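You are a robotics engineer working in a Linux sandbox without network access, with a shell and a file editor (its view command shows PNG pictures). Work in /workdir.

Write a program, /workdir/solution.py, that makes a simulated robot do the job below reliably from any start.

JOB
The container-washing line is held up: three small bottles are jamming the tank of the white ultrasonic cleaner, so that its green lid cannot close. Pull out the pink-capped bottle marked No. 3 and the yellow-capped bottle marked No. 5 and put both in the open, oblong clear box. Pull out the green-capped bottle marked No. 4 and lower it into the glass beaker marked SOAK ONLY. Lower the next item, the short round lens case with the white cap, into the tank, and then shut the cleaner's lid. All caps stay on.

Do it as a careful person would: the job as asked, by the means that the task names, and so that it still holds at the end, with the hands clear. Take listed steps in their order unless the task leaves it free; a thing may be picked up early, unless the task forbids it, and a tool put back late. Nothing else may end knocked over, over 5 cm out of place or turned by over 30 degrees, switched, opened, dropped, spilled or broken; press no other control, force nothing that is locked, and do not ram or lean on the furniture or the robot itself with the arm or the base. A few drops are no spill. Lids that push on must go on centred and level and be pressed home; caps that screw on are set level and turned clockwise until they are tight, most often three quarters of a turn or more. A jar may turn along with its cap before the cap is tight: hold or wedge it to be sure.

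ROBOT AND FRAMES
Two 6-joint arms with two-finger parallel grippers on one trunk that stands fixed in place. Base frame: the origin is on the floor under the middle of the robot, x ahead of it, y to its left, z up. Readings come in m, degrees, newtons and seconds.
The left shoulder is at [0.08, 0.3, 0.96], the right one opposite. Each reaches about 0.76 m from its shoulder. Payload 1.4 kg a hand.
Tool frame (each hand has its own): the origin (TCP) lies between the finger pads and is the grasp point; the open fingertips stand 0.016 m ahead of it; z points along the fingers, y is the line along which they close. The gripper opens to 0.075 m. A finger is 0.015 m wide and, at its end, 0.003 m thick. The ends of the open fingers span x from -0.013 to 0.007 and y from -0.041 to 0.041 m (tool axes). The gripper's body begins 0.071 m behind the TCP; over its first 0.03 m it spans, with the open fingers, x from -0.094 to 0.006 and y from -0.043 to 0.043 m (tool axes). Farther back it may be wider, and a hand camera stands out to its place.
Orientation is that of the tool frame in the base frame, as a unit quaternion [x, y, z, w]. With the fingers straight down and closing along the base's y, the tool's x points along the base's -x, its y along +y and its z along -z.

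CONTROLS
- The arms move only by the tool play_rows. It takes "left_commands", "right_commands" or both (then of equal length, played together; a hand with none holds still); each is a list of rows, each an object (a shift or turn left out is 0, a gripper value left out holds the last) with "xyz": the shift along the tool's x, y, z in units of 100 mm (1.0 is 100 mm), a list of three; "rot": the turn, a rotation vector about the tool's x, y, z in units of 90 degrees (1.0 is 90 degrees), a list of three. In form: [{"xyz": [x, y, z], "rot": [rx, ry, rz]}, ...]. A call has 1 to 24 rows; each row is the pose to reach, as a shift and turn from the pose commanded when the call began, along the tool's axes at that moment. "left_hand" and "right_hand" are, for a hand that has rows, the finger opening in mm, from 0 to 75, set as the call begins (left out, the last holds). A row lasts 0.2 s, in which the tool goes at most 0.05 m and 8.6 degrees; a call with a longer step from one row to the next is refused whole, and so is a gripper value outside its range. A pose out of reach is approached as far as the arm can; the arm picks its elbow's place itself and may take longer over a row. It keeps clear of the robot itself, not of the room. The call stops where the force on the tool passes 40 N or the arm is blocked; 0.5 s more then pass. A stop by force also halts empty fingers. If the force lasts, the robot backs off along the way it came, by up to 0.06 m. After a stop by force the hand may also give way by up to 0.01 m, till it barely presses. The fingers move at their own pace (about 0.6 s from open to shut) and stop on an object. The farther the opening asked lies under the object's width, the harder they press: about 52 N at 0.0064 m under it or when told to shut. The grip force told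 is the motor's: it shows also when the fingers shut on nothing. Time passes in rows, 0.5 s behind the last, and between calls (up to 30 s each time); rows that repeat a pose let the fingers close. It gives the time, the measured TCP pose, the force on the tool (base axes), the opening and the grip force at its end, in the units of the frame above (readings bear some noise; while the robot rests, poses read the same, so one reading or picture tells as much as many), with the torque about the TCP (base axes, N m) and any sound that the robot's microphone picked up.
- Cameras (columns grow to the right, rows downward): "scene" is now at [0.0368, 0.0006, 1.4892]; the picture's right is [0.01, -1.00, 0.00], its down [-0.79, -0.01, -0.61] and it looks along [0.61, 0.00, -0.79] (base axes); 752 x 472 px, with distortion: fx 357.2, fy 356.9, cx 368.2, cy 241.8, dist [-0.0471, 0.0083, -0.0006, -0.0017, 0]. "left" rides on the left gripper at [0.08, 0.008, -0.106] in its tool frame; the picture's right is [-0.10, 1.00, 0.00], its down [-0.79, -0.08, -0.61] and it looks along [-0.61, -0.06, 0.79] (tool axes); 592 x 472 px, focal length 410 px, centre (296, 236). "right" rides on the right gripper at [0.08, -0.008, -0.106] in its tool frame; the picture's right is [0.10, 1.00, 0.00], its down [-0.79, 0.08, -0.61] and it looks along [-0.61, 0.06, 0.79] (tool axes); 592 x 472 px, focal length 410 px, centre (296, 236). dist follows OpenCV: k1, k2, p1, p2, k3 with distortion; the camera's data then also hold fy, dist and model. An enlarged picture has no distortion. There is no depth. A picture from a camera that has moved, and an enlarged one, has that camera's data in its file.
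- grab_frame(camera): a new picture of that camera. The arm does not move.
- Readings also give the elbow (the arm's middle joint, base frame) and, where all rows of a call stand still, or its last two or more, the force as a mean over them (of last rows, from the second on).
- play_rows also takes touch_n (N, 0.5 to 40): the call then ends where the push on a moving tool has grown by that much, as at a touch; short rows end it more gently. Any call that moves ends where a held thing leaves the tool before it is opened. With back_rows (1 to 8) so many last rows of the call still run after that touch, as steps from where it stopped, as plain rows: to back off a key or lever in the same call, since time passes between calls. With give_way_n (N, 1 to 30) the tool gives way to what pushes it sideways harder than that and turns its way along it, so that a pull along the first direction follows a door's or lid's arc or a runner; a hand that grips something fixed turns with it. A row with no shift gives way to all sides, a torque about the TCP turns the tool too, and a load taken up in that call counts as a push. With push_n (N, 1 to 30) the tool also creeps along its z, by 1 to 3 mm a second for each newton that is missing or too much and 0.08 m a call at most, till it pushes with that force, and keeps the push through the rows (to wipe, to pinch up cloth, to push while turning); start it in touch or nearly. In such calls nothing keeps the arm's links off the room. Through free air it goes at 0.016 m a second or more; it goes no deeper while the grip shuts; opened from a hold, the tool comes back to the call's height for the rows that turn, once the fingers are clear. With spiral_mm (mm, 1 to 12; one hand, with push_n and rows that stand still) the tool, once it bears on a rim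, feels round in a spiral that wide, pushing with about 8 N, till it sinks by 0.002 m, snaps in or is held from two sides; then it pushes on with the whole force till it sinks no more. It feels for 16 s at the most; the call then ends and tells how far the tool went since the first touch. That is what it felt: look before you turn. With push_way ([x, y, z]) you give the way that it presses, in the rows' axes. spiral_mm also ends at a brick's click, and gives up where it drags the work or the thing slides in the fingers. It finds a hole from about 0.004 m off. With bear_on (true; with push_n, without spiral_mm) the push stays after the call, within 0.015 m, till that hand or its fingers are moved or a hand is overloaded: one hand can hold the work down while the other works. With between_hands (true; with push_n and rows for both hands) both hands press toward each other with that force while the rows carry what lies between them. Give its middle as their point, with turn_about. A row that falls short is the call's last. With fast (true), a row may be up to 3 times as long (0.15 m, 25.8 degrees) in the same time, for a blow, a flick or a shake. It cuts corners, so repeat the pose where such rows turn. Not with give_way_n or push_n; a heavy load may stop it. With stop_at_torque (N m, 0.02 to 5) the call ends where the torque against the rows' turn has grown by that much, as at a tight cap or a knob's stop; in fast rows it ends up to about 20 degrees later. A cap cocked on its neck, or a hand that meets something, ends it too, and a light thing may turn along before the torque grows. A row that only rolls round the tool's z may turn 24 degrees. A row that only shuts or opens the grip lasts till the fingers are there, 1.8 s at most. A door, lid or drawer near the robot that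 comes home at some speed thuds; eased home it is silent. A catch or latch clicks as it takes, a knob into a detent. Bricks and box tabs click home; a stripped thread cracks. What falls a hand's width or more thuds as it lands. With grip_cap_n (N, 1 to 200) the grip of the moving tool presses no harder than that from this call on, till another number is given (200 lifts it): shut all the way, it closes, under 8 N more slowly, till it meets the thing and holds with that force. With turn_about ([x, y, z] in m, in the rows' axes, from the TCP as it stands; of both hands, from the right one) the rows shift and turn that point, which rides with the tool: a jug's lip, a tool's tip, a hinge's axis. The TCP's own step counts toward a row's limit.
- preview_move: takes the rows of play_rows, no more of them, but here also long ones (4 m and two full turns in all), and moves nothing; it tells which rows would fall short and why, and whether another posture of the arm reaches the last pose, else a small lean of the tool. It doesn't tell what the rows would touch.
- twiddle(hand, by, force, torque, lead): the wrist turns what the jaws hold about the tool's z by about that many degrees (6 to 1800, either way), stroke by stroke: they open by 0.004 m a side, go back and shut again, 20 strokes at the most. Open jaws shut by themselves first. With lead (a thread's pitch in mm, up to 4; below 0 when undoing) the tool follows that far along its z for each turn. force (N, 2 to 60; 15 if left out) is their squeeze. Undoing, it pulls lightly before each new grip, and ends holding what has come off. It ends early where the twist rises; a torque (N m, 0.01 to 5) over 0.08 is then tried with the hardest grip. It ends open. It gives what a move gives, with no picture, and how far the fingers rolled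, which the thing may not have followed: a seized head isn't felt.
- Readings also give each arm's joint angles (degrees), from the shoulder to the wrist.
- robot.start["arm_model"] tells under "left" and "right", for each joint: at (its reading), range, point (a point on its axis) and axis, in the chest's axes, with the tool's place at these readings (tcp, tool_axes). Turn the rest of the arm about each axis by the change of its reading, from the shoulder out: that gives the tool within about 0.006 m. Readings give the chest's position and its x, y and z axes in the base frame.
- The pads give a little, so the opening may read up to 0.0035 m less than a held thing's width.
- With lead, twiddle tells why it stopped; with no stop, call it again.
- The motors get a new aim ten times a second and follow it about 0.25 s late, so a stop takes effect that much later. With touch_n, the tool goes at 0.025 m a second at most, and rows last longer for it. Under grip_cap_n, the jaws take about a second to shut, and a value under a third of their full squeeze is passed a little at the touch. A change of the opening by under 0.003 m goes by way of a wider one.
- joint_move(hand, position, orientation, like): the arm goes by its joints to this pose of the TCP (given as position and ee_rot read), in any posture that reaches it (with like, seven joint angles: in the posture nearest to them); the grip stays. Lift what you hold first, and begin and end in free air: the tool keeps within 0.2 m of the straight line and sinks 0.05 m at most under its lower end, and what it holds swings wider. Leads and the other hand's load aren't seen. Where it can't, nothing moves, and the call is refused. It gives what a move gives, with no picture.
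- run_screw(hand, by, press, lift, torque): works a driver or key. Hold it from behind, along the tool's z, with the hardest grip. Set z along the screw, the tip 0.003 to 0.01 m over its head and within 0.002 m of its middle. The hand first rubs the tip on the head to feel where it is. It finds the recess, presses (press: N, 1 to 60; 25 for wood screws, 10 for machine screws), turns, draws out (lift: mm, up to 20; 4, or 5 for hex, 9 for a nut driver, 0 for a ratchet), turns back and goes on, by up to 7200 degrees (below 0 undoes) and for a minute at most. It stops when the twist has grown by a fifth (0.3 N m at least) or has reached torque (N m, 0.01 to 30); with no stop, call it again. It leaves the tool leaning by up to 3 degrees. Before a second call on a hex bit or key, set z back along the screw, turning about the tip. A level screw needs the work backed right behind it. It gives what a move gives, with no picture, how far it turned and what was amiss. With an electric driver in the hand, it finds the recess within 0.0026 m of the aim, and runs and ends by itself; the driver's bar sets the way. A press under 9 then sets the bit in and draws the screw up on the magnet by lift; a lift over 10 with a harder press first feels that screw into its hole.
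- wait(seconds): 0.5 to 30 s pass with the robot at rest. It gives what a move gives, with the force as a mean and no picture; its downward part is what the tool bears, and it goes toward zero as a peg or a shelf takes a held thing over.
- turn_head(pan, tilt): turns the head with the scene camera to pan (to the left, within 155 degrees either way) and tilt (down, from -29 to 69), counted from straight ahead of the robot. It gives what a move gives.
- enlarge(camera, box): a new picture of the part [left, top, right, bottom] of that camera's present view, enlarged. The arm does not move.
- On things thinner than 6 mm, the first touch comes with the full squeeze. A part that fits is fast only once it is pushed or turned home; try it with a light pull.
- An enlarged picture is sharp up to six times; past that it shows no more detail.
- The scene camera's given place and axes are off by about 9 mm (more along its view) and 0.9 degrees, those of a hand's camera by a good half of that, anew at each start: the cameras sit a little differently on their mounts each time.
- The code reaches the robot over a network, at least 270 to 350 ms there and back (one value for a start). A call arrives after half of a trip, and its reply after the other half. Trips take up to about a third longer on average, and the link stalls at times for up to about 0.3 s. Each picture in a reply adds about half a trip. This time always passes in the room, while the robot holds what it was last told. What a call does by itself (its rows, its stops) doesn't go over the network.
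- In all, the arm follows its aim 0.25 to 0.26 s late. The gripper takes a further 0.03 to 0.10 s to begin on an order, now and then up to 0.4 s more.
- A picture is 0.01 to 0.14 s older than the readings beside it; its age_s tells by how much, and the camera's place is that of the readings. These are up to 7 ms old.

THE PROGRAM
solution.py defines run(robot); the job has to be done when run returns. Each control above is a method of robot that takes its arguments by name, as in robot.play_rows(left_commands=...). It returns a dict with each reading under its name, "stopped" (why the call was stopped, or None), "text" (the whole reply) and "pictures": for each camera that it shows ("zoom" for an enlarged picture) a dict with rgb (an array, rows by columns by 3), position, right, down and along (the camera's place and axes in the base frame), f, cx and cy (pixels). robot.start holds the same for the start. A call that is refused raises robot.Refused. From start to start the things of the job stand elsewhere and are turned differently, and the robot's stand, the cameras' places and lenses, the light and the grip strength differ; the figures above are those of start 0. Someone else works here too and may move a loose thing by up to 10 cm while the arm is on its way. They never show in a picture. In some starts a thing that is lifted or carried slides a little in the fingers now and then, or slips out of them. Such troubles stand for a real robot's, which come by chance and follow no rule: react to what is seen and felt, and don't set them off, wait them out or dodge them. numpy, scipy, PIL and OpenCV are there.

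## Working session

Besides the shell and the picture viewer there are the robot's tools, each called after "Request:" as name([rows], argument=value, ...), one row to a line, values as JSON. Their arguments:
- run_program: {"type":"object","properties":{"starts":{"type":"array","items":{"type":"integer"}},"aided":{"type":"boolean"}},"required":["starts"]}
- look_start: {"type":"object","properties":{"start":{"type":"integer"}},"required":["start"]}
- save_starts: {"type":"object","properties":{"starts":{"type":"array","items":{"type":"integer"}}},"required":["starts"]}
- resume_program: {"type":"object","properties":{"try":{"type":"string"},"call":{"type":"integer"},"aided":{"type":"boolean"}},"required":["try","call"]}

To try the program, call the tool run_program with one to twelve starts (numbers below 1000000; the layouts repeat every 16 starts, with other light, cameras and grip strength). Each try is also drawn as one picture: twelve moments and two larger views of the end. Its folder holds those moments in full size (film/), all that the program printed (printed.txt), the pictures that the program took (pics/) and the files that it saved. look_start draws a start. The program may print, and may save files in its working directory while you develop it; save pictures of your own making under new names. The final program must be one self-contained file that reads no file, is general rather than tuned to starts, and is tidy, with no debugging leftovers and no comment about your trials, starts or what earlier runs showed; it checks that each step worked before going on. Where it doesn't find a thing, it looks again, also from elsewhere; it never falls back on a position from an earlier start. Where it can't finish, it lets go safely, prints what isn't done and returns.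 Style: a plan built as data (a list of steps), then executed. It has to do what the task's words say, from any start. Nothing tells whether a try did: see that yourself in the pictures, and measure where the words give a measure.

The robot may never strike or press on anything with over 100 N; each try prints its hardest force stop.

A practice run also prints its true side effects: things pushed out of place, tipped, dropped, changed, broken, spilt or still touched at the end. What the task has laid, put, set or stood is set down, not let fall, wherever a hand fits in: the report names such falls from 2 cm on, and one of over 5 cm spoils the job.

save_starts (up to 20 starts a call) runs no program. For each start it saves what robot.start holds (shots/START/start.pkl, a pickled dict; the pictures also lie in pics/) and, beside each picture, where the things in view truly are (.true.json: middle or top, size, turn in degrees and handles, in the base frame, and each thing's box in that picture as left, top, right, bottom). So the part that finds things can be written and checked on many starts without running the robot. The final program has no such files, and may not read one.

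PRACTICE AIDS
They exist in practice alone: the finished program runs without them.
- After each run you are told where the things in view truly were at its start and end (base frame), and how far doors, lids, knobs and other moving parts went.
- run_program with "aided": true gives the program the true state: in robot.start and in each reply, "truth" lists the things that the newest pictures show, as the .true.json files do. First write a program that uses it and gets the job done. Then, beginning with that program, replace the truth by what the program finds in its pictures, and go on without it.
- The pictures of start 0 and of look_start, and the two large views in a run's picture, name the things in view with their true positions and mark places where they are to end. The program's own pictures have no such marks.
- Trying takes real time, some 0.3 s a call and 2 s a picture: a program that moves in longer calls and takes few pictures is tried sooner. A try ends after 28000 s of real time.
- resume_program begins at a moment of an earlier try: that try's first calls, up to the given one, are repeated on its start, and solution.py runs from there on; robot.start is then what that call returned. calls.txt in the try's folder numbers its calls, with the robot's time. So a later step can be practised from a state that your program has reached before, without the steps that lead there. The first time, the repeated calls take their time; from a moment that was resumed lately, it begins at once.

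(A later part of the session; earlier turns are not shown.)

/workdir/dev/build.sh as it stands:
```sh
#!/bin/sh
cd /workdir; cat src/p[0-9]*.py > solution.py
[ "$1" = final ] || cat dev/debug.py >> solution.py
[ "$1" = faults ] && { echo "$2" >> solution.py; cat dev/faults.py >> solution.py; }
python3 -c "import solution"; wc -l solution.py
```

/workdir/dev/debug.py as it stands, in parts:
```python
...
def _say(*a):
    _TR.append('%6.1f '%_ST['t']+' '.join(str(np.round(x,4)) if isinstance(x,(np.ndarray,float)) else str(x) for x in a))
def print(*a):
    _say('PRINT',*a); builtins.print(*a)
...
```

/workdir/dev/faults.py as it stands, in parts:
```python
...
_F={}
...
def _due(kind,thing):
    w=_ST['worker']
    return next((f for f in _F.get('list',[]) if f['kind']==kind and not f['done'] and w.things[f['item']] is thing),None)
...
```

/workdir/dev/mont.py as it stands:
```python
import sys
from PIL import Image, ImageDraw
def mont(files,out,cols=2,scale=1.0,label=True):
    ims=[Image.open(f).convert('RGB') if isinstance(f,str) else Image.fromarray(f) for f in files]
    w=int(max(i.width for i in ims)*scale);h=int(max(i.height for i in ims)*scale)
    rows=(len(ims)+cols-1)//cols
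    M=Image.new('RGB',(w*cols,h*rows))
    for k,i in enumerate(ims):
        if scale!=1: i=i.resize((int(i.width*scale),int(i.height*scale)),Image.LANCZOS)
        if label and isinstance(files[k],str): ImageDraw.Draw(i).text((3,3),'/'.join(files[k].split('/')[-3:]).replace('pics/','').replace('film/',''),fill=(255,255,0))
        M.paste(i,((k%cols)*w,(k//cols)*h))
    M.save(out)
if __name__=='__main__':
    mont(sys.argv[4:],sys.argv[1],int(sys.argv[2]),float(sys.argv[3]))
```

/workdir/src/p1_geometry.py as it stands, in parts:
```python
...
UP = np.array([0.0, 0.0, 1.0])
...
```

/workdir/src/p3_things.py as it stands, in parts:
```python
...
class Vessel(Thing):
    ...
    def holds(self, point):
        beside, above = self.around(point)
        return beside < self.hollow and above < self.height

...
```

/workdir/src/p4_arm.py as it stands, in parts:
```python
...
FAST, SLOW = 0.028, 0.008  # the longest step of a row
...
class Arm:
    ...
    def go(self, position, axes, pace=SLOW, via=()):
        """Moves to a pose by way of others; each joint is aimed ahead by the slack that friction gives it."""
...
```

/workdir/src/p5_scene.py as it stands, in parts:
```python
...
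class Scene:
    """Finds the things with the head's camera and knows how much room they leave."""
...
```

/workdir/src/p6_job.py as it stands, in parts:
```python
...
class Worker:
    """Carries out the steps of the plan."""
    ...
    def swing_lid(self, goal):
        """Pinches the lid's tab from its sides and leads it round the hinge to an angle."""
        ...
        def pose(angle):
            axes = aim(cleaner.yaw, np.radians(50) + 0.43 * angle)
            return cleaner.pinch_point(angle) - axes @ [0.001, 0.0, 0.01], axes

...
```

```bash
cd /workdir && python3 dev/summ.py '023*'; grep -n "" runs/023_start194/trace.txt | grep -v " find " | cut -c1-170 | sed -n 8,62p
```

```text
023_start194 123.9 PRINT Trouble (put the yellow-capped bottle No. 5 in the clear box): the left hand stays 11 mm from its goal; 379.6 thud
023_start195 
023_start196 
023_start200 
023_start203 
023_start205 
023_start206 
023_start207 
find clear box 90 med 0.83 [(0.66, '207', '48'), (0.67, '207', '81'), (0.67, '207', '83'), (0.68, '207', '66')]
find beaker 65 med 0.71 [(0.67, '205', '31'), (0.67, '205', '47'), (0.67, '205', '52'), (0.68, '195', '14')]
find capped bottle 196 med 0.90 [(0.78, '200', '69'), (0.8, '200', '84'), (0.82, '195', '9'), (0.82, '206', '63')]
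find lens case 65 med 0.72 [(0.63, '206', '12'), (0.65, '205', '10'), (0.66, '194', '32'), (0.66, '205', '32')]
find cleaner 73 med 0.83 [(0.74, '196', '92'), (0.75, '195', '91'), (0.75, '203', '91'), (0.75, '207', '93')]
correct 123 med 0.81 [(0.34, '200', '59'), (0.39, '205', '59'), (0.4, '195', '59'), (0.44, '200', '39')]
23:  15.1   grasp pink-capped bottle ('left', 0.26, 0.0775, 0.006) table None 0.2s
24:  40.5   go left [ 0.567 -0.025  1.045] yaw -33 pitch 52 err [0.1 0.  0.6] w 0.0448 call 27
25:  40.5   correct left v21 q0.87 [ -2.5 -11.3  -4.9] [0.5 1.8 1.6] off [ -3. -11.  -5.] [-0.9  1.8 -1.4]
26:  47.6   go left [0.609 0.051 0.979] yaw -64 pitch 66 err [ 0.1  1.3 -3.2] w 0.0448 call 29
27:  47.6   correct left v22 q0.78 [ 1.8 -5.4 -2.3] [-0.6  2.  -0.2] off [ -1. -17.  -7.] [ 0.1  2.1 -3.2]
28:  50.8   go left [0.629 0.01  0.958] yaw -64 pitch 66 err [ 0.1 -1.3  2.2] w 0.0448 call 31
29:  50.8   correct left v23 q0.92 [ 1.7 -0.1 -0.3] [-0. -0.  0.] off [  1. -17.  -7.] [ 0.1  2.1 -3.2]
30:  54.1   go left [ 0.645 -0.023  0.942] yaw -64 pitch 66 err [ 0.4 -0.7  2.5] w 0.0448 call 33
31:  59.5   go left [ 0.646 -0.024  1.02 ] yaw -64 pitch 66 err [-2.4 -0.8 -1. ] w 0.0249 call 35
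32:  59.5   setting ('clear box', 0.01, array([0.513, 0.217, 0.886]), 'lean 0', 'gap 17') 0.1s
33:  68.0   go left [0.513 0.217 0.963] yaw -9 pitch 66 err [-0.8  0.2 -3.8] w 0.0248 call 37
34:  68.0   hold v25 q0.76 grip [ 3.  -0.1  6.6] axis [66.2  0.3] -
35:  68.0   setting ('clear box', 0.01, array([0.512, 0.217, 0.887]), 'lean 0', 'gap 17') 0.1s
36:  73.1   go left [0.512 0.217 0.899] yaw -9 pitch 66 err [-1.  -1.3 -3.4] w 0.0248 call 40
37:  74.9   go left [0.512 0.217 0.886] yaw -9 pitch 66 err [-0.8  0.3 -1.6] w 0.0248 call 41
38:  79.5   go left [0.512 0.218 0.925] yaw -8 pitch 66 err [2.9 0.1 7.1] w 0.0322 call 43
39:  87.2   go left [0.27 0.42 1.  ] yaw 25 pitch 25 err [0.9 0.6 0.2] w 0.0322 call 45
51:  87.2   grasp yellow-capped bottle ('left', 0.26, 0.0775, 0.006) table None 0.2s
52: 108.4   go left [0.609 0.003 0.979] yaw -64 pitch 66 err [ 0.1  0.6 -0. ] w 0.0452 call 60
53: 108.4   correct left v38 q0.81 [-2.4  4.7 -2.1] [-0.7 -1.1  0.3] off [ -1. -12. -10.] [-0.5  1.  -2.8]
54: 111.5   go left [ 0.629 -0.038  0.958] yaw -64 pitch 66 err [-0.2 -1.4  5.1] w 0.0452 call 62
55: 111.5   correct left v39 q0.92 [-0.3 -1.3  1.2] [-0.  0.  0.] off [ -2. -13.  -8.] [-0.5  1.  -2.8]
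56: 115.0   go left [ 0.645 -0.071  0.942] yaw -64 pitch 66 err [-0.7  0.4 -7.4] w 0.0452 call 64
57: 116.9   go left [ 0.633 -0.047  0.959] yaw -64 pitch 66 err [-1.1  1.4 -1.7] w 0.0452 call 65
58: 119.4   go left [ 0.645 -0.071  0.946] yaw -64 pitch 66 err [ 1.7 -1.4  3. ] w 0.0452 call 66
59: 121.3   go left [ 0.632 -0.046  0.954] yaw -64 pitch 66 err [ 1.3  1.5 -0. ] w 0.0452 call 67
60: 123.9   go left [ 0.644 -0.07   0.942] yaw -64 pitch 66 err [-1.3 -0.5 10.9] w 0.0452 call 68
61: 123.9 PRINT Trouble (put the yellow-capped bottle No. 5 in the clear box): the left hand stays 11 mm from its goal
62: 128.9   go left [ 0.626 -0.038  0.998] yaw -64 pitch 67 err [-0.1  0.4 -4.2] w 0.0532 call 70
63: 139.5   go left [0.27 0.42 1.  ] yaw 25 pitch 25 err [1.9 0.8 1.1] w 0.0532 call 72
73: 143.0   grasp yellow-capped bottle ('left', 0.57, 0.0775, 0.006) table None 0.2s
74: 160.6   go left [ 0.567 -0.025  1.045] yaw -33 pitch 52 err [ 0.8 -0.1  2.8] w 0.0453 call 87
75: 160.6   correct left v50 q0.84 [-0.5  1.9  3.8] [ 1.5  0.2 -0.5] off [ -2. -12.  -4.] [-0.8  2.  -1.5]
76: 166.3   go left [ 0.59  -0.013  0.985] yaw -48 pitch 62 err [ 0.1  1.3 -0.4] w 0.0453 call 89
77: 166.3   correct left v51 q0.77 [ 0.  -4.3 -3.1] [-0.6  0.7 -0.2] off [ -2. -16.  -8.] [-0.2  2.1 -2.3]
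78: 169.0   go left [ 0.62  -0.046  0.961] yaw -48 pitch 62 err [-0.1 -1.8  2.7] w 0.0453 call 91
79: 169.0   correct left v52 q0.91 [0.  2.8 0.5] [ 0. -0.  0.] off [ -2. -13.  -7.] [-0.2  2.1 -2.3]
80: 172.5   go left [ 0.644 -0.072  0.942] yaw -48 pitch 62 err [ 0.6 -0.5  3. ] w 0.0453 call 93
81: 174.1   go left [ 0.625 -0.052  0.955] yaw -48 pitch 62 err [ 0.2  1.1 -1.6] w 0.0453 call 94
82: 176.4   go left [ 0.643 -0.072  0.941] yaw -48 pitch 62 err [-0.   0.2  3.7] w 0.0453 call 95
83: 181.9   go left [ 0.643 -0.072  1.02 ] yaw -48 pitch 62 err [ 0.   1.3 -7.8] w 0.0252 call 97
84: 181.9   setting ('clear box', 0.02, array([0.49 , 0.158, 0.886]), 'lean 0', 'gap 17') 0.1s
85: 187.8   go left [0.49  0.158 0.963] yaw -16 pitch 62 err [-0.6  1.  -3.9] w 0.0252 call 98
86: 187.8   hold v54 q0.73 grip [0.4 0.  6.9] axis [62.1  0.4] -
87: 187.8   setting ('clear box', 0.02, array([0.49 , 0.158, 0.885]), 'lean 0', 'gap 17') 0.1s
88: 192.8   go left [0.49  0.158 0.897] yaw -17 pitch 62 err [-1.   0.9 -2.1] w 0.0252 call 101
89: 194.9   go left [0.49  0.158 0.884] yaw -17 pitch 62 err [-0.5 -0.6 -0.6] w 0.0252 call 102
90: 199.6   go left [0.489 0.157 0.923] yaw -17 pitch 62 err [ 2.9 -0.6  6.4] w 0.0311 call 104
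91: 207.5   go left [0.27 0.42 1.  ] yaw 25 pitch 25 err [ 2.2  0.5 -0.3] w 0.0311 call 106
103: 207.5   grasp green-capped bottle ('right', 1.32, 0.0815, 0.006) table None 2.3s
104: 227.2   go right [ 0.558 -0.109  1.045] yaw 21 pitch 52 err [2.1 1.3 1.5] w 0.0446 call 121
105: 227.2   correct right v67 q0.88 [ -2.7 -18.5  -4.5] [-4.  -0.3  2. ] off [ -3. -19.  -4.] [ 0.8  1.2 -4.2]
106: 231.5   go right [ 0.585 -0.142  1.015] yaw 16 pitch 42 err [-0.6 -0.  -4. ] w 0.0446 call 123
107: 231.5   correct right v68 q0.81 [-1.4  2.2 -0.2] [0.1 0.2 0.3] off [ -4. -16.  -5.] [ 0.5  1.3 -4.4]
108: 234.2   go right [ 0.617 -0.132  0.978] yaw 16 pitch 42 err [1.7 0.6 3.1] w 0.0446 call 125
```

```bash
cd /workdir && cat >> dev/faults.py <<'EOF'
_let3=Worker.let_go
def _let4(self,arm):
    f=_due('ram',arm.load)
    if f:
        f['done']=True; _say('PRINT fault ram'); p,R=arm.pose(); arm.go(p-0.07*UP,R,SLOW/2); _say('PRINT no stop',arm.link.readings[arm.side+'_contact_force']); arm.go(p,R)
    _let3(self,arm)
Worker.let_go=_let4
_look=Worker.look_round
def _look2(self):
    n=sum(1 for k in('pink','yellow','green') if not self.cleaner.holds(self.things[k].middle))
    f=next((f for f in _F.get('list',[]) if f['kind']=='lid' and not f['done']),None)
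    if f and n==3: f['done']=True; _say('PRINT fault lid'); self.swing_lid(0.0)
    _look(self)
Worker.look_round=_look2
_sfind=Scene.find
def _sfind2(self,thing):
    f=_due('blind',thing)
    if f and thing.position is not None and (self.cleaner.holds(thing.middle) == (f['item']=='case')):
        f['count']+=1; f['done']=f['count']>=4; _say('PRINT fault blind',thing.name); return False
    f=_due('nowhere',thing)
    if f and (f['count'] or any(a.load and a.load.name.startswith('green') for a in self.arms)):
        f['count']=1; thing.missed_at=np.zeros(3); return False
    return _sfind(self,thing)
Scene.find=_sfind2
_still=Scene.is_still_there
def _still2(self,v):
    f=_due('nowhere',v)
    if f and any(a.load and a.load.name.startswith('green') for a in self.arms): return False
    return _still(self,v)
Scene.is_still_there=_still2
EOF
dev/build.sh faults "FAULTS=[[('ram','pink'),('ram','yellow')],[('lid','case'),('lid','case'),('nowhere','beaker')],[('blind','case'),('blind','yellow'),('blind','green')]]; ROWS=16; TILTS=[0]; SALT=1"
```

```text
1703 solution.py
```

Request:
run_program(starts=[208,210,211,215], aided=true)

```text
start 208: the program ran to its end; ended at 526 s after 278 calls; force stops 0; side effects: none; picture: runs/024_start208/film.png
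truly, at the start (base frame, m): travel bottle middle [0.6, 0.088, 0.902], turned -90.0 degrees; travel box middle [0.493, 0.336, 0.83], turned 35.0 degrees; travel bottle middle [0.6, 0.04, 0.902], turned -90.0 degrees; travel bottle middle [0.6, -0.008, 0.902], turned -90.0 degrees; soaking beaker middle [0.588, -0.207, 0.847], turned 70.0 degrees; lens case middle [0.44, -0.04, 0.818], turned -90.0 degrees; ultrasonic cleaner middle [0.602, 0.04, 0.859], turned -90.0 degrees; ultrasonic cleaner lid middle [0.667, 0.04, 0.99], turned to 88.0 degrees (shut 0.0, open 105.0); dial middle [0.47, -0.33, 0.848], turned to 0.0 degrees (shut 0.0, open 355.0); kitchen timer middle [0.47, -0.33, 0.817], turned -90.0 degrees; ultrasonic cleaner time key middle [0.532, 0.084, 0.853], slid to -0.0 (shut 0.0, open 0.002); sponge middle [0.47, 0.54, 0.816]; lens case cap middle [0.44, -0.04, 0.833], turned -90.0 degrees; travel bottle cap middle [0.6, 0.088, 0.935], turned -90.0 degrees; kitchen roll middle [0.7, -0.33, 0.915], turned -90.0 degrees; spray bottle trigger middle [0.663, 0.42, 1.025], turned to -0.0 degrees (shut 0.0, open 20.0)
truly, at the end (base frame, m): travel bottle middle [0.551, 0.352, 0.844], turned -20.0 degrees; travel box middle [0.525, 0.337, 0.83], turned 34.0 degrees; travel bottle middle [0.477, 0.318, 0.844], turned -20.0 degrees; soaking beaker middle [0.588, -0.207, 0.847], turned 70.0 degrees; lens case middle [0.44, -0.04, 0.818], turned -90.0 degrees; ultrasonic cleaner middle [0.602, 0.04, 0.859], turned -90.0 degrees; ultrasonic cleaner lid middle [0.6, 0.04, 0.924], turned to -0.0 degrees (shut 0.0, open 105.0); travel bottle cap middle [0.477, 0.318, 0.877], turned -20.0 degrees; sponge middle [0.47, 0.54, 0.816]; travel bottle cap middle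 [0.551, 0.352, 0.877], turned -20.0 degrees; dial middle [0.47, -0.33, 0.848], turned to 0.0 degrees (shut 0.0, open 355.0); kitchen timer middle [0.47, -0.33, 0.817], turned -90.0 degrees; spray bottle trigger middle [0.663, 0.42, 1.025], turned to -0.0 degrees (shut 0.0, open 20.0); spray bottle middle [0.7, 0.42, 0.935], turned 0.0 degrees; large water bottle middle [0.7, 0.55, 0.956], turned -90.0 degrees; lid middle [0.7, 0.55, 1.11], turned -90.0 degrees
truly, parts that move: ultrasonic cleaner lid turns from 0 (shut) to 105 (open) degrees: 88 at the start, -0 to 88 on the way, -0 at the end; dial turns from 0 (shut) to 355 (open) degrees: 0 at the start, 0 to 0 on the way, 0 at the end; ultrasonic cleaner time key slides from 0 (shut) to 2 (open) mm: -0 at the start, -0 to -0 on the way, -0 at the end; spray bottle trigger turns from 0 (shut) to 20 (open) degrees: -0 at the start, -0 to -0 on the way, -0 at the end; ultrasonic cleaner start key slides from 0 (shut) to 2 (open) mm: -0 at the start, -0 to -0 on the way, -0 at the end; top sideboard drawer slides from 0 (shut) to 308 (open) mm: 0 at the start, 0 to 0 on the way, 0 at the end
Trouble (lower the lens case into the tank): the left hand stays 33 mm from its goal
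Trouble (lower the lens case into the tank): the lid does not show in front of the fingers
Trouble (lower the lens case into the tank): the lid does not show in front of the fingers
Trouble (lower the lens case into the tank): the left hand stays 29 mm from its goal
Trouble (lower the lens case into the tank): the left hand's camera does not make out the cleaner
Trouble (lower the lens case into the tank): the left hand's camera does not make out the cleaner
Not done: lower the lens case into the tank; check that everything is in its place; shut the cleaner's lid

start 210: the program ran to its end; ended at 564 s after 286 calls; force stops 0; side effects: cleaner tipped; cleaner was pushed out of place; picture: runs/024_start210/film.png
truly, at the start (base frame, m): travel bottle middle [0.65, -0.012, 0.902], turned -90.0 degrees; travel box middle [0.506, 0.2, 0.83], turned -109.0 degrees; travel bottle middle [0.65, -0.06, 0.902], turned -90.0 degrees; travel bottle middle [0.65, -0.108, 0.902], turned -90.0 degrees; soaking beaker middle [0.521, -0.248, 0.847], turned 44.0 degrees; lens case middle [0.49, -0.14, 0.818], turned -90.0 degrees; ultrasonic cleaner middle [0.652, -0.06, 0.859], turned -90.0 degrees; ultrasonic cleaner lid middle [0.717, -0.06, 0.99], turned to 88.0 degrees (shut 0.0, open 105.0); dial middle [0.52, -0.43, 0.848], turned to 0.0 degrees (shut 0.0, open 355.0); kitchen timer middle [0.52, -0.43, 0.817], turned -90.0 degrees; lens case cap middle [0.49, -0.14, 0.833], turned -90.0 degrees; sponge middle [0.52, 0.44, 0.816]; ultrasonic cleaner start key middle [0.582, -0.104, 0.853], slid to -0.0 (shut 0.0, open 0.002); travel bottle cap middle [0.65, -0.108, 0.935], turned -90.0 degrees; ultrasonic cleaner time key middle [0.582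, -0.016, 0.853], slid to -0.0 (shut 0.0, open 0.002); spray bottle trigger middle [0.713, 0.32, 1.025], turned to -0.0 degrees (shut 0.0, open 20.0)
truly, at the end (base frame, m): travel bottle middle [0.531, 0.224, 0.844], turned -39.0 degrees; travel box middle [0.523, 0.194, 0.83], turned -113.0 degrees; travel bottle middle [0.495, 0.17, 0.844], turned -42.0 degrees; travel bottle middle [0.522, -0.246, 0.844], turned -98.0 degrees; soaking beaker middle [0.521, -0.248, 0.847], turned 44.0 degrees; lens case middle [0.49, -0.14, 0.818], turned -90.0 degrees; ultrasonic cleaner middle [0.77, -0.055, 0.866], turned -91.0 degrees; ultrasonic cleaner lid middle [0.836, -0.056, 0.877], turned to 1.9 degrees (shut 0.0, open 105.0); dial middle [0.52, -0.43, 0.848], turned to 0.0 degrees (shut 0.0, open 355.0); kitchen timer middle [0.52, -0.43, 0.817], turned -90.0 degrees; travel bottle cap middle [0.522, -0.246, 0.877], turned -98.0 degrees; sponge middle [0.52, 0.44, 0.816]; travel bottle cap middle [0.531, 0.224, 0.877], turned -39.0 degrees; travel bottle cap middle [0.495, 0.17, 0.877], turned -42.0 degrees; lens case cap middle [0.49, -0.14, 0.833], turned -90.0 degrees; kitchen roll middle [0.75, -0.43, 0.915], turned -90.0 degrees
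truly, parts that move: ultrasonic cleaner lid turns from 0 (shut) to 105 (open) degrees: 88 at the start, -0 to 88 on the way, 1.9 at the end; dial turns from 0 (shut) to 355 (open) degrees: 0 at the start, 0 to 0 on the way, 0 at the end; ultrasonic cleaner start key slides from 0 (shut) to 2 (open) mm: -0 at the start, -0 to -0 on the way, -0 at the end; ultrasonic cleaner time key slides from 0 (shut) to 2 (open) mm: -0 at the start, -0 to -0 on the way, -0 at the end; spray bottle trigger turns from 0 (shut) to 20 (open) degrees: -0 at the start, -0 to -0 on the way, -0 at the end; top sideboard drawer slides from 0 (shut) to 308 (open) mm: 0 at the start, 0 to 0 on the way, 0 at the end
Trouble (lower the lens case into the tank): the right hand stays 46 mm from its goal
Trouble (lower the lens case into the tank): the lid does not show in front of the fingers
Trouble (lower the lens case into the tank): the lid does not show in front of the fingers
Trouble (lower the lens case into the tank): the lid does not show in front of the fingers
Trouble (lower the lens case into the tank): the lid does not show in front of the fingers
Trouble (lower the lens case into the tank): the lid does not show in front of the fingers
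Not done: lower the lens case into the tank; check that everything is in its place; shut the cleaner's lid

start 211: the program ran to its end; ended at 568 s after 293 calls; force stops 0; side effects: none; picture: runs/024_start211/film.png
truly, at the start (base frame, m): travel bottle middle [0.65, 0.088, 0.902], turned -90.0 degrees; travel box middle [0.556, 0.274, 0.83], turned 14.0 degrees; travel bottle middle [0.65, 0.04, 0.902], turned -90.0 degrees; travel bottle middle [0.65, -0.008, 0.902], turned -90.0 degrees; soaking beaker middle [0.495, -0.147, 0.847], turned 76.0 degrees; ultrasonic cleaner middle [0.652, 0.04, 0.859], turned -90.0 degrees; ultrasonic cleaner lid middle [0.717, 0.04, 0.99], turned to 88.0 degrees (shut 0.0, open 105.0); dial middle [0.52, -0.33, 0.848], turned to 0.0 degrees (shut 0.0, open 355.0); kitchen timer middle [0.52, -0.33, 0.817], turned -90.0 degrees; sponge middle [0.52, 0.54, 0.816]; lens case cap middle [0.49, -0.04, 0.833], turned -90.0 degrees; ultrasonic cleaner time key middle [0.582, 0.084, 0.853], slid to -0.0 (shut 0.0, open 0.002); travel bottle cap middle [0.65, 0.088, 0.935], turned -90.0 degrees; ultrasonic cleaner start key middle [0.582, -0.004, 0.853], slid to -0.0 (shut 0.0, open 0.002); kitchen roll middle [0.75, -0.33, 0.915], turned -90.0 degrees; top sideboard drawer middle [0.561, 0.11, 0.631], slid to 0.0 (shut 0.0, open 0.308)
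truly, at the end (base frame, m): travel bottle middle [0.591, 0.276, 0.844], turned -28.0 degrees; travel box middle [0.591, 0.272, 0.83], turned 13.0 degrees; travel bottle middle [0.562, 0.258, 0.844], turned -3.0 degrees; travel bottle middle [0.491, -0.147, 0.844], turned -114.0 degrees; soaking beaker middle [0.495, -0.147, 0.847], turned 76.0 degrees; lens case middle [0.49, -0.04, 0.818], turned -90.0 degrees; ultrasonic cleaner middle [0.652, 0.039, 0.859], turned -89.0 degrees; ultrasonic cleaner lid middle [0.651, 0.039, 0.924], turned to -0.0 degrees (shut 0.0, open 105.0); dial middle [0.52, -0.33, 0.848], turned to 0.0 degrees (shut 0.0, open 355.0); sponge middle [0.52, 0.54, 0.816]; kitchen timer middle [0.52, -0.33, 0.817], turned -90.0 degrees; travel bottle cap middle [0.562, 0.258, 0.877], turned -3.0 degrees; travel bottle cap middle [0.591, 0.276, 0.877], turned -28.0 degrees; travel bottle cap middle [0.491, -0.147, 0.877], turned -114.0 degrees; spray bottle trigger middle [0.713, 0.42, 1.025], turned to -0.0 degrees (shut 0.0, open 20.0); spray bottle middle [0.75, 0.42, 0.935], turned 0.0 degrees
truly, parts that move: ultrasonic cleaner lid turns from 0 (shut) to 105 (open) degrees: 88 at the start, -0 to 88 on the way, -0 at the end; dial turns from 0 (shut) to 355 (open) degrees: 0 at the start, 0 to 0 on the way, 0 at the end; ultrasonic cleaner time key slides from 0 (shut) to 2 (open) mm: -0 at the start, -0 to -0 on the way, -0 at the end; ultrasonic cleaner start key slides from 0 (shut) to 2 (open) mm: -0 at the start, -0 to -0 on the way, -0 at the end; top sideboard drawer slides from 0 (shut) to 308 (open) mm: 0 at the start, 0 to 0 on the way, 0 at the end; spray bottle trigger turns from 0 (shut) to 20 (open) degrees: -0 at the start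, -0 to -0 on the way, -0 at the end; kitchen scale tare button slides from 0 (shut) to 2 (open) mm: -0 at the start, -0 to -0 on the way, -0 at the end
Trouble (lower the lens case into the tank): the lid does not show in front of the fingers
Trouble (lower the lens case into the tank): the right hand stays 28 mm from its goal
Trouble (lower the lens case into the tank): the lid does not show in front of the fingers
Trouble (lower the lens case into the tank): the lid does not show in front of the fingers
Trouble (lower the lens case into the tank): the lid does not show in front of the fingers
Trouble (lower the lens case into the tank): the lid does not show in front of the fingers
Not done: lower the lens case into the tank; check that everything is in its place; shut the cleaner's lid

start 215: the program ran to its end; ended at 555 s after 286 calls; force stops 0; side effects: none; picture: runs/024_start215/film.png
truly, at the start (base frame, m): travel bottle middle [0.6, 0.038, 0.902], turned -90.0 degrees; travel box middle [0.573, 0.305, 0.83], turned -89.0 degrees; travel bottle middle [0.6, -0.01, 0.902], turned -90.0 degrees; travel bottle middle [0.6, -0.058, 0.902], turned -90.0 degrees; soaking beaker middle [0.419, -0.245, 0.847], turned -178.0 degrees; lens case middle [0.44, -0.09, 0.818], turned -90.0 degrees; ultrasonic cleaner middle [0.602, -0.01, 0.859], turned -90.0 degrees; ultrasonic cleaner lid middle [0.667, -0.01, 0.99], turned to 88.0 degrees (shut 0.0, open 105.0); dial middle [0.47, -0.38, 0.848], turned to 0.0 degrees (shut 0.0, open 355.0); kitchen timer middle [0.47, -0.38, 0.817], turned -90.0 degrees; sponge middle [0.47, 0.49, 0.816]; lens case cap middle [0.44, -0.09, 0.833], turned -90.0 degrees; ultrasonic cleaner time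 key middle [0.532, 0.034, 0.853], slid to -0.0 (shut 0.0, open 0.002); spray bottle trigger middle [0.663, 0.37, 1.025], turned to -0.0 degrees (shut 0.0, open 20.0); spray bottle middle [0.7, 0.37, 0.935], turned 0.0 degrees; ultrasonic cleaner start key middle [0.532, -0.054, 0.853], slid to -0.0 (shut 0.0, open 0.002)
truly, at the end (base frame, m): travel bottle middle [0.57, 0.333, 0.844], turned -12.0 degrees; travel box middle [0.59, 0.308, 0.83], turned -83.0 degrees; travel bottle middle [0.588, 0.274, 0.844], turned -20.0 degrees; travel bottle middle [0.42, -0.244, 0.844], turned -99.0 degrees; soaking beaker middle [0.419, -0.245, 0.847], turned -178.0 degrees; lens case middle [0.44, -0.09, 0.818], turned -90.0 degrees; ultrasonic cleaner middle [0.633, -0.007, 0.859], turned -88.0 degrees; ultrasonic cleaner lid middle [0.631, -0.007, 0.924], turned to -0.0 degrees (shut 0.0, open 105.0); dial middle [0.47, -0.38, 0.848], turned to 0.0 degrees (shut 0.0, open 355.0); kitchen timer middle [0.47, -0.38, 0.817], turned -90.0 degrees; travel bottle cap middle [0.57, 0.333, 0.877], turned -12.0 degrees; sponge middle [0.47, 0.49, 0.816]; travel bottle cap middle [0.42, -0.244, 0.877], turned -99.0 degrees; travel bottle cap middle [0.588, 0.274, 0.877], turned -20.0 degrees; spray bottle trigger middle [0.663, 0.37, 1.025], turned to -0.0 degrees (shut 0.0, open 20.0); spray bottle middle [0.7, 0.37, 0.935], turned 0.0 degrees
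truly, parts that move: ultrasonic cleaner lid turns from 0 (shut) to 105 (open) degrees: 88 at the start, -0 to 88 on the way, -0 at the end; dial turns from 0 (shut) to 355 (open) degrees: 0 at the start, 0 to 0 on the way, 0 at the end; ultrasonic cleaner time key slides from 0 (shut) to 2 (open) mm: -0 at the start, -0 to -0 on the way, -0 at the end; spray bottle trigger turns from 0 (shut) to 20 (open) degrees: -0 at the start, -0 to -0 on the way, -0 at the end; ultrasonic cleaner start key slides from 0 (shut) to 2 (open) mm: -0 at the start, -0 to -0 on the way, -0 at the end; kitchen scale tare button slides from 0 (shut) to 2 (open) mm: -0 at the start, -0 to -0 on the way, -0 at the end; top sideboard drawer slides from 0 (shut) to 308 (open) mm: 0 at the start, 0 to 0 on the way, 0 at the end
Trouble (lower the lens case into the tank): the lid does not show in front of the fingers
Trouble (lower the lens case into the tank): the left hand stays 53 mm from its goal
Trouble (lower the lens case into the tank): the right hand's camera does not make out the cleaner
Trouble (lower the lens case into the tank): the right hand's camera does not make out the cleaner
Trouble (lower the lens case into the tank): the right hand's camera does not make out the cleaner
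Trouble (lower the lens case into the tank): the right hand's camera does not make out the cleaner
Not done: lower the lens case into the tank; check that everything is in its place; shut the cleaner's lid
```

```bash
cd /workdir && for s in 210 208; do grep -n "" runs/024_start$s/trace.txt | grep -v " find [bpygl]" | grep -v "find clear" | cut -c1-170 | sed -n '/fault lid/,$p' | head -52; echo; done; grep -h "fault\|no stop" runs/024*/trace.txt
```

```text
120: 248.3 PRINT fault lid
121: 265.4   go right [ 0.533 -0.051  1.069] yaw 1 pitch 88 err [1.  1.1 0.3] w 0.0659 call 139
122: 267.0   go right [ 0.563 -0.05   1.068] yaw 1 pitch 88 err [-0.5 -1.2 -0.2] w 0.0659 call 140
123: 267.0   correct right v71 q0.76 [ 0.8  2.7 -5. ] [-1.7  1.1  0.4] off [-12.  10.  -7.] [-0.7  1.  -6. ]
124: 269.8   go right [ 0.622 -0.049  1.067] yaw 1 pitch 88 err [ 0.1 -1.4  1.2] w 0.0659 call 142
125: 269.8   correct right v72 q0.79 [0.5 0.6 0.7] [0.  0.8 0. ] off [-11.  11.  -6.] [-0.7  1.8 -6. ]
126: 272.2   go right [ 0.662 -0.049  1.065] yaw 1 pitch 88 err [-0.1 -0.2 -0.6] w 0.0659 call 144
127: 272.2   correct right v73 q0.78 [ 0.5  0.8 -0.7] [ 0.1  0.4 -0.1] off [-11.  12.  -7.] [-0.6  2.2 -5.9]
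128: 275.0   go right [ 0.692 -0.048  1.064] yaw 1 pitch 88 err [0.3 0.3 2.3] w 0.0659 call 146
129: 292.1   go right [ 0.557 -0.05   0.947] yaw 1 pitch 53 err [2.8 3.5 4.8] w 0.0436 call 150
130: 297.2 SOUND heard: thud
131: 297.2   go right [ 0.557 -0.05   0.919] yaw 1 pitch 53 err [0.9 3.7 8.5] w 0.0436 call 151
132: 297.2 PRINT lid before release [-0.0] v 75 force [0.3, 0.9, 6.3]
133: 303.2   go right [ 0.523 -0.049  0.932] yaw 1 pitch 53 err [-1.8  0.6 -3.9] w 0.0657 call 155
134: 311.2   go right [ 0.27 -0.42  1.  ] yaw -25 pitch 25 err [-0.1 -0.1 -2.7] w 0.0657 call 157
135: 311.2 find cleaner True v76 q0.76 [ 0.6352 -0.0489  0.8   ] err [-17.0, 11.0, 0.0] tilt 0/0 lid 0.4 0.1s
136: 311.2 find cleaner True v78 q0.75 [ 0.6352 -0.0489  0.8   ] err [-17.0, 11.0, 0.0] tilt 0/0 lid 0.4 0.2s
143: 325.4   go right [ 0.432 -0.052  1.034] yaw 1 pitch 50 err [ 0.9  1.5 -0.8] w 0.0657 call 169
144: 327.0   go right [ 0.455 -0.052  1.015] yaw 1 pitch 50 err [-0.5 -1.4 -3.8] w 0.0657 call 170
145: 327.0   correct right v85 q0.63 [-83.1 -14.   64.5] [-3.   4.9 -3.7] off [-94.  -2.  58.] [ 4.3  6.8 -5.8]
146: 332.8   go right [ 0.501 -0.051  0.977] yaw 1 pitch 50 err [ 3.7 -2.7 37.6] w 0.0662 call 172
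147: 332.8 TRUE MOVE ultrasonic cleaner [0.652, -0.06, 0.859] -> [0.665, -0.06, 0.869] -90.0 -89.0 11
148: 332.8   correct right v86 q0.56 [-12.1  13.  -33.5] [  1.6 -15.5   1.4] off [-106.   11.   24.] [ 1.3 -8.5 -5.5]
149: 338.1   go right [ 0.532 -0.051  0.951] yaw 1 pitch 50 err [13.4  7.5 55. ] w 0.0659 call 174
150: 338.1 TRUE MOVE ultrasonic cleaner [0.665, -0.06, 0.869] -> [0.688, -0.061, 0.879] -89.0 -87.0 29
151: 338.1   correct right v87 q0.52 [-49.2  -4.  -25. ] [  1.  -10.4   0.1] off [-155.    7.   -1.] [ -0.1 -18.9  -5.3]
152: 347.9   go right [ 0.555 -0.05   0.932] yaw 1 pitch 50 err [13.6  2.1 43.9] w 0.0658 call 177
153: 347.9 PRINT Trouble (lower the lens case into the tank): the right hand stays 46 mm from its goal
154: 352.8   go right [ 0.529 -0.053  1.01 ] yaw 5 pitch 84 err [-0.5 -1.3 -3.3] w 0.0738 call 179
155: 360.5   go right [ 0.27 -0.42  1.  ] yaw -25 pitch 25 err [-0.5  0.1 -1.4] w 0.0738 call 181
156: 363.5 TRUE MOVE ultrasonic cleaner [0.688, -0.061, 0.879] -> [0.77, -0.055, 0.866] -87.0 -91.0 82
157: 363.5 find cleaner False v89 q0.26 [ 0.6352 -0.0489  0.8   ] - lid 0.4 0.9s
164: 379.1   go left [ 0.432 -0.052  1.034] yaw 1 pitch 50 err [ 0.3 -1.4 -0.1] w 0.066 call 194
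165: 380.8   go left [ 0.455 -0.052  1.015] yaw 1 pitch 50 err [ 0.4  1.8 -4. ] w 0.066 call 195
166: 380.8 PRINT Trouble (lower the lens case into the tank): the lid does not show in front of the fingers
167: 387.9   go left [ 0.425 -0.051  1.067] yaw 1 pitch 50 err [ 0.8 -1.7 -0.6] w 0.074 call 198
168: 396.2   go left [0.27 0.42 1.  ] yaw 25 pitch 25 err [-1.   0.7  1.4] w 0.074 call 200
169: 399.3 find cleaner False v98 q0.27 [ 0.6352 -0.0489  0.8   ] - lid 0.4 0.8s
176: 412.8   go left [ 0.555 -0.     1.045] yaw -31 pitch 52 err [2.  0.5 0.5] w 0.074 call 212
177: 412.8   correct left v105 q0.57 [-10.6  -9.1  16.4] [ 1.8  1.1 -3. ] off [-21.   1.   7.] [ 0.1  4.2 -1.4]
178: 420.5   go left [ 0.432 -0.052  1.034] yaw 1 pitch 50 err [-0.3 -0.3 -2.9] w 0.0658 call 215
179: 422.2   go left [ 0.455 -0.052  1.015] yaw 1 pitch 50 err [ 1.3 -0.4  0.7] w 0.0658 call 216
180: 422.2 PRINT Trouble (lower the lens case into the tank): the lid does not show in front of the fingers
181: 429.2   go left [ 0.426 -0.053  1.071] yaw 1 pitch 51 err [-0.6  0.2  0.7] w 0.0737 call 219
182: 437.6   go left [0.27 0.42 1.  ] yaw 25 pitch 25 err [-0.7 -0.2  0. ] w 0.0737 call 221
183: 440.6 find cleaner False v108 q0.26 [ 0.6352 -0.0489  0.8   ] - lid 0.4 0.8s
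190: 454.0   go left [ 0.555 -0.     1.045] yaw -31 pitch 52 err [-0.5 -1.  -0.1] w 0.0737 call 233
191: 454.0   correct left v115 q0.61 [-7.6 16.  17.2] [ 0.   3.7 -0.5] off [-28.  17.  24.] [ 1.7  7.4 -2.7]
192: 461.6   go left [ 0.432 -0.052  1.034] yaw 1 pitch 50 err [-1.1 -0.5 -5.1] w 0.0659 call 236
193: 463.3   go left [ 0.455 -0.052  1.015] yaw 1 pitch 50 err [2.8 0.3 1.6] w 0.0659 call 237
194: 463.3 PRINT Trouble (lower the lens case into the tank): the lid does not show in front of the fingers
195: 470.2   go left [ 0.427 -0.052  1.072] yaw 1 pitch 51 err [-0.5 -1.   2.8] w 0.0738 call 240

113: 227.6 PRINT fault lid
114: 239.3   go left [0.487 0.048 1.07 ] yaw -1 pitch 88 err [ 0.1 -0.5 -1.4] w 0.066 call 127
115: 241.0   go left [0.517 0.047 1.069] yaw -1 pitch 88 err [ 0.7  1.1 -1.9] w 0.066 call 128
116: 241.0   correct left v68 q0.75 [-4.3 -5.7 -1.3] [-0.8  0.5 -1.2] off [-13.   5.   2.] [ 1.9 -0.8  2.1]
117: 243.9   go left [0.577 0.046 1.067] yaw -1 pitch 88 err [-1.9  0.8 -4. ] w 0.066 call 130
118: 243.9   correct left v69 q0.79 [ 0.6 -0.5  0.4] [ 0.1  0.4 -0.1] off [-12.   5.   3.] [ 2.  -0.3  2.1]
119: 246.5   go left [0.617 0.046 1.065] yaw -1 pitch 88 err [-1.1  0.1 -0.4] w 0.066 call 132
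120: 246.5   correct left v70 q0.82 [ 0.1 -0.  -0. ] [ 0.   0.3 -0. ] off [-12.   5.   3.] [2.  0.  2.2]
121: 249.5   go left [0.647 0.046 1.064] yaw -1 pitch 88 err [-0.5 -0.8  0.7] w 0.066 call 134
122: 266.6   go left [0.513 0.047 0.947] yaw -1 pitch 53 err [ 0.  -0.7  2.2] w 0.0438 call 138
123: 271.3   go left [0.513 0.047 0.919] yaw -1 pitch 53 err [-1.1 -1.  11.6] w 0.0438 call 139
124: 271.3 PRINT lid before release [-0.0] v 72 force [-5.2, 0.1, 6.8]
125: 277.1   go left [0.477 0.042 0.941] yaw -2 pitch 54 err [-2.2  1.5 -4.9] w 0.0659 call 143
126: 284.6   go left [0.27 0.42 1.  ] yaw 25 pitch 25 err [ 0.9  0.4 -0.8] w 0.0659 call 145
127: 284.6 find cleaner True v73 q0.73 [0.5916 0.0462 0.8   ] err [-10.0, 6.0, 0.0] tilt 0/0 lid -0.2 0.1s
128: 284.6 find cleaner True v75 q0.74 [0.5916 0.0462 0.8   ] err [-10.0, 6.0, 0.0] tilt 0/0 lid -0.2 0.1s
135: 298.4   go left [0.389 0.049 1.033] yaw -1 pitch 50 err [ 0.7 -1.9 -1.4] w 0.0659 call 157
136: 300.0   go left [0.412 0.049 1.014] yaw -1 pitch 50 err [ 1.2 -0.2 -2.8] w 0.0659 call 158
137: 300.0   correct left v82 q0.55 [-79.  -11.1  44.8] [-1.6  3.5 -2.7] off [-91.  -6.  48.] [5.1 3.5 2.7]
138: 305.4   go left [0.458 0.048 0.975] yaw -1 pitch 50 err [ 7.9 -5.7 14.6] w 0.0659 call 160
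139: 305.4   correct left v83 q0.74 [ 38.4  33.4 -40.3] [ 1.5 -6.6  2.5] off [-53.  27.   7.] [ 2.5 -3.2  2.4]
140: 309.4   go left [0.489 0.048 0.95 ] yaw -1 pitch 50 err [3.2 1.9 2.7] w 0.0659 call 162
141: 309.4   correct left v84 q0.53 [-24.1  -9.4   7. ] [ 3.4 -4.8  6.8] off [-77.  17.  14.] [-4.9 -8.   0.4]
142: 315.0   go left [0.512 0.047 0.93 ] yaw -1 pitch 50 err [13.8 -5.7 29.4] w 0.0659 call 164
143: 315.0 PRINT Trouble (lower the lens case into the tank): the left hand stays 33 mm from its goal
144: 320.1   go left [0.493 0.042 1.013] yaw -0 pitch 55 err [-1.9  0.4 -5.4] w 0.0737 call 166
145: 327.0   go left [0.27 0.42 1.  ] yaw 25 pitch 25 err [ 2.  -0.6 -2.2] w 0.0737 call 168
146: 330.1 find cleaner True v86 q0.73 [0.5917 0.0462 0.8   ] err [-10.0, 6.0, 0.0] tilt 0/0 lid -0.2 0.1s
153: 344.5   go right [0.389 0.049 1.033] yaw -1 pitch 50 err [ 0.9  3.7 -2. ] w 0.0661 call 181
154: 346.1   go right [0.412 0.048 1.014] yaw -1 pitch 50 err [ 0.   0.  -7.7] w 0.0661 call 182
155: 346.1   correct right v93 q0.57 [11.5  5.  -7.9] [-4.5 -3.  -2.1] off [ -0.   9. -19.] [3.4 1.3 2.5]
156: 349.5   go right [0.458 0.048 0.975] yaw -1 pitch 50 err [-1.9  1.1 -1.3] w 0.0661 call 184
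157: 349.5 PRINT Trouble (lower the lens case into the tank): the lid does not show in front of the fingers
158: 355.9   go right [0.426 0.05  1.03 ] yaw -1 pitch 50 err [-0.2  1.2  2.5] w 0.0741 call 187
159: 363.8   go right [ 0.27 -0.42  1.  ] yaw -25 pitch 25 err [-0.4 -2.5  2.1] w 0.0741 call 189
160: 366.9 find cleaner True v96 q0.73 [0.5917 0.0462 0.8   ] err [-10.0, 6.0, 0.0] tilt 0/0 lid -0.2 0.1s
167: 379.4   go right [ 0.513 -0.005  1.045] yaw 33 pitch 52 err [5.2 1.3 1.6] w 0.0741 call 201
168: 379.4   correct right v103 q0.79 [ -5.8 -53.2   7. ] [6.7 7.3 5.2] off [ -6. -44. -12.] [-6.6  3.5  7.1]
169: 387.5   go right [0.389 0.049 1.033] yaw -1 pitch 50 err [-1.2 -1.1  0.3] w 0.0659 call 204
170: 389.3   go right [0.412 0.048 1.014] yaw -1 pitch 50 err [1.3 0.7 2.4] w 0.0659 call 205
171: 389.3   correct right v104 q0.59 [-0.8 30.1 -4.7] [-8.  -3.1  0.8] off [ -7. -14. -17.] [-2.2  0.2  0.4]
172: 393.1   go right [0.458 0.048 0.975] yaw -1 pitch 50 err [-1.   0.  -1.6] w 0.0659 call 207
173: 393.1 PRINT Trouble (lower the lens case into the tank): the lid does not show in front of the fingers
174: 399.4   go right [0.427 0.049 1.03 ] yaw -1 pitch 50 err [-2.1  0.6 -2.1] w 0.0738 call 210
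175: 407.3   go right [ 0.27 -0.42  1.  ] yaw -25 pitch 25 err [-0.4 -0.2  2. ] w 0.0738 call 212
176: 410.4 find cleaner True v107 q0.74 [0.5917 0.0462 0.8   ] err [-10.0, 6.0, 0.0] tilt 0/0 lid -0.2 0.1s
183: 422.6   go left [0.507 0.087 1.045] yaw -26 pitch 52 err [-1.2  1.8  0.3] w 0.0737 call 224
184: 422.6   correct left v114 q0.61 [ 60.7 -17.1 -17.6] [ 0.2  5.5 -2.6] off [-16.   0.  -3.] [-1.5 -3.   0.5]
185: 429.5   go left [0.389 0.049 1.033] yaw -1 pitch 50 err [-1.1  1.2 -2. ] w 0.0658 call 227
186: 431.2   go left [0.412 0.048 1.014] yaw -1 pitch 50 err [ 0.9 -0.5 -6.9] w 0.0658 call 228
187: 431.2   correct left v115 q0.52 [ 2.7 -4.   1.1] [-0.1  1.3 -1.8] off [-14.  -4.  -2.] [-0.1 -1.6  1.5]
188: 434.8   go left [0.458 0.048 0.975] yaw -1 pitch 50 err [-0.1 -1.5 -0.9] w 0.0658 call 230

   0.0 PRINT fault planned ram yellow 11 0.0
   0.0 PRINT fault planned lid case 5 0.0
   0.0 PRINT fault planned blind case 5 0.0
 140.7 PRINT fault ram
 148.2 PRINT no stop [-1.9, 0.1, 10.6]
 227.6 PRINT fault lid
   0.0 PRINT fault planned ram yellow 7 0.0
   0.0 PRINT fault planned lid case 14 0.0
   0.0 PRINT fault planned blind green 4 0.0
 141.3 PRINT fault ram
 148.9 PRINT no stop [-3.5, 0.8, 10.1]
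 226.7 PRINT fault blind green-capped bottle
 226.7 PRINT fault blind green-capped bottle
 229.2 PRINT fault blind green-capped bottle
 231.3 PRINT fault blind green-capped bottle
 248.3 PRINT fault lid
   0.0 PRINT fault planned ram pink 6 0.0
   0.0 PRINT fault planned lid case 4 0.0
   0.0 PRINT fault planned blind case 5 0.0
  78.2 PRINT fault ram
  85.8 PRINT no stop [-2.3, 0.2, 10.1]
 226.3 PRINT fault lid
   0.0 PRINT fault planned ram pink 10 0.0
   0.0 PRINT fault planned lid case 3 0.0
   0.0 PRINT fault planned blind yellow 12 0.0
  83.3 PRINT fault ram
  90.8 PRINT no stop [-3.7, 0.3, 11.2]
 175.2 PRINT fault blind yellow-capped bottle
 175.2 PRINT fault blind yellow-capped bottle
 177.7 PRINT fault blind yellow-capped bottle
 179.8 PRINT fault blind yellow-capped bottle
 266.5 PRINT fault lid
```

View /workdir/runs/024_start210/film.png

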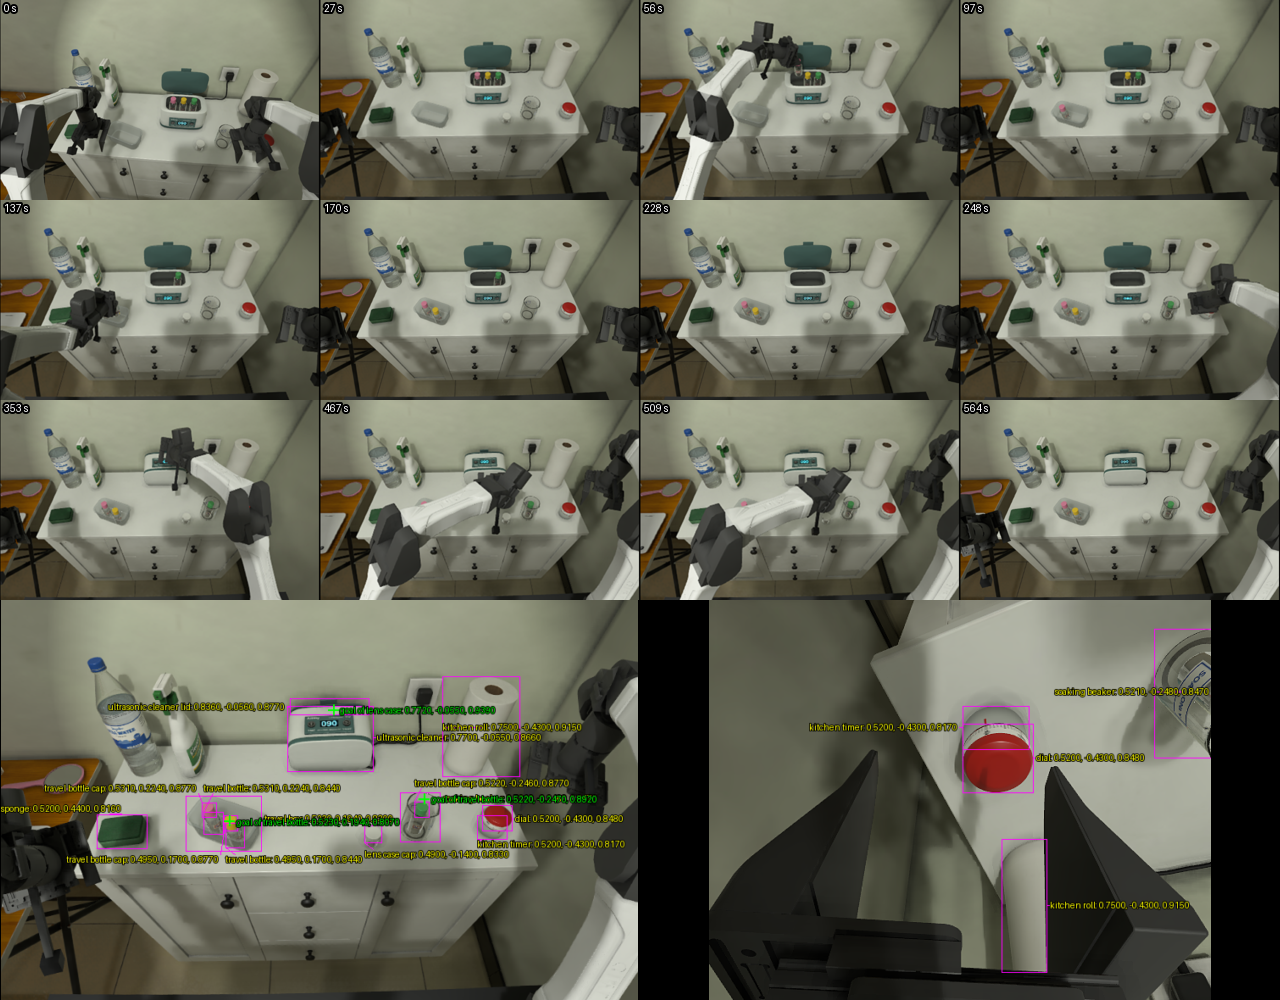

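```bash
cd /workdir && python3 dev/mont.py /tmp/m.png 3 0.8 runs/024_start210/ov/085.jpg runs/024_start208/ov/{082,093,094,103,114}.jpg; cat > dev/corr.py <<'EOF'
import re,sys,glob,numpy as np
A=[]
def arr(s): return np.array([float(x) for x in s.strip('[]').split()])
for d in sorted(sum((glob.glob('runs/'+a) for a in sys.argv[1:]),[])):
    try: lines=open(d+'/trace.txt').read().split('\n')
    except Exception: continue
    seen=set()
    for l in lines:
        m=re.search(r'correct (\w+) v(\d+) q([\d.,]*) (\[.*?\]) (\[.*?\]) off (\[.*?\]) (\[.*?\])',l)
        if m:
            n=[np.linalg.norm(arr(m.group(k))) for k in (4,5,6,7)]; A.append((*n,m.group(1) in seen,d[5:],m.group(2))); seen.add(m.group(1))
for name,sel in(('first',0),('later',1)):
    B=[a for a in A if a[4]==sel]; print(name,len(B))
    for k,t in enumerate(('shift','turn','offset','twist')): print('  ',t,np.round(np.percentile([b[k] for b in B],[50,90,99]),1),[(round(b[k],1),b[5],b[6]) for b in sorted(B,key=lambda b:-b[k])[:4]])
EOF
python3 dev/corr.py '01[1-9]*' '02[0-3]*'
```

```text
first 99
   shift [12.7 20.3 24.9] [(np.float64(27.0), '023_start205', '21'), (np.float64(24.9), '013_start990012', '57'), (np.float64(23.5), '011_start128', '57'), (np.float64(22.5), '013_start17218', '21')]
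   turn [3.2 5.3 6.6] [(np.float64(6.7), '013_start845211', '21'), (np.float64(6.6), '011_start128', '57'), (np.float64(6.5), '021_start160', '85'), (np.float64(6.5), '017_start155', '21')]
   offset [12.8 20.  24.9] [(np.float64(26.6), '023_start205', '21'), (np.float64(24.9), '013_start990012', '57'), (np.float64(23.7), '011_start128', '57'), (np.float64(23.1), '013_start17218', '21')]
   twist [3.2 5.2 6.6] [(np.float64(6.7), '013_start845211', '21'), (np.float64(6.6), '011_start128', '57'), (np.float64(6.5), '017_start155', '21'), (np.float64(6.5), '021_start160', '85')]
later 678
   shift [ 2.9  6.6 12.7] [(np.float64(26.9), '012_start132', '85'), (np.float64(22.4), '012_start132', '70'), (np.float64(15.7), '022_start189', '81'), (np.float64(14.6), '014_start99124', '91')]
   turn [0.1 1.7 3.6] [(np.float64(5.9), '021_start168', '73'), (np.float64(4.9), '022_start163', '152'), (np.float64(4.2), '022_start163', '151'), (np.float64(3.8), '023_start207', '78')]
   offset [14.2 20.8 24.6] [(np.float64(25.7), '023_start205', '22'), (np.float64(25.3), '013_start99124', '93'), (np.float64(25.3), '014_start99124', '93'), (np.float64(25.0), '023_start195', '72')]
   twist [3.1 5.7 7.9] [(np.float64(8.2), '021_start175', '24'), (np.float64(8.2), '021_start175', '25'), (np.float64(8.1), '023_start207', '40'), (np.float64(8.1), '023_start207', '41')]
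```

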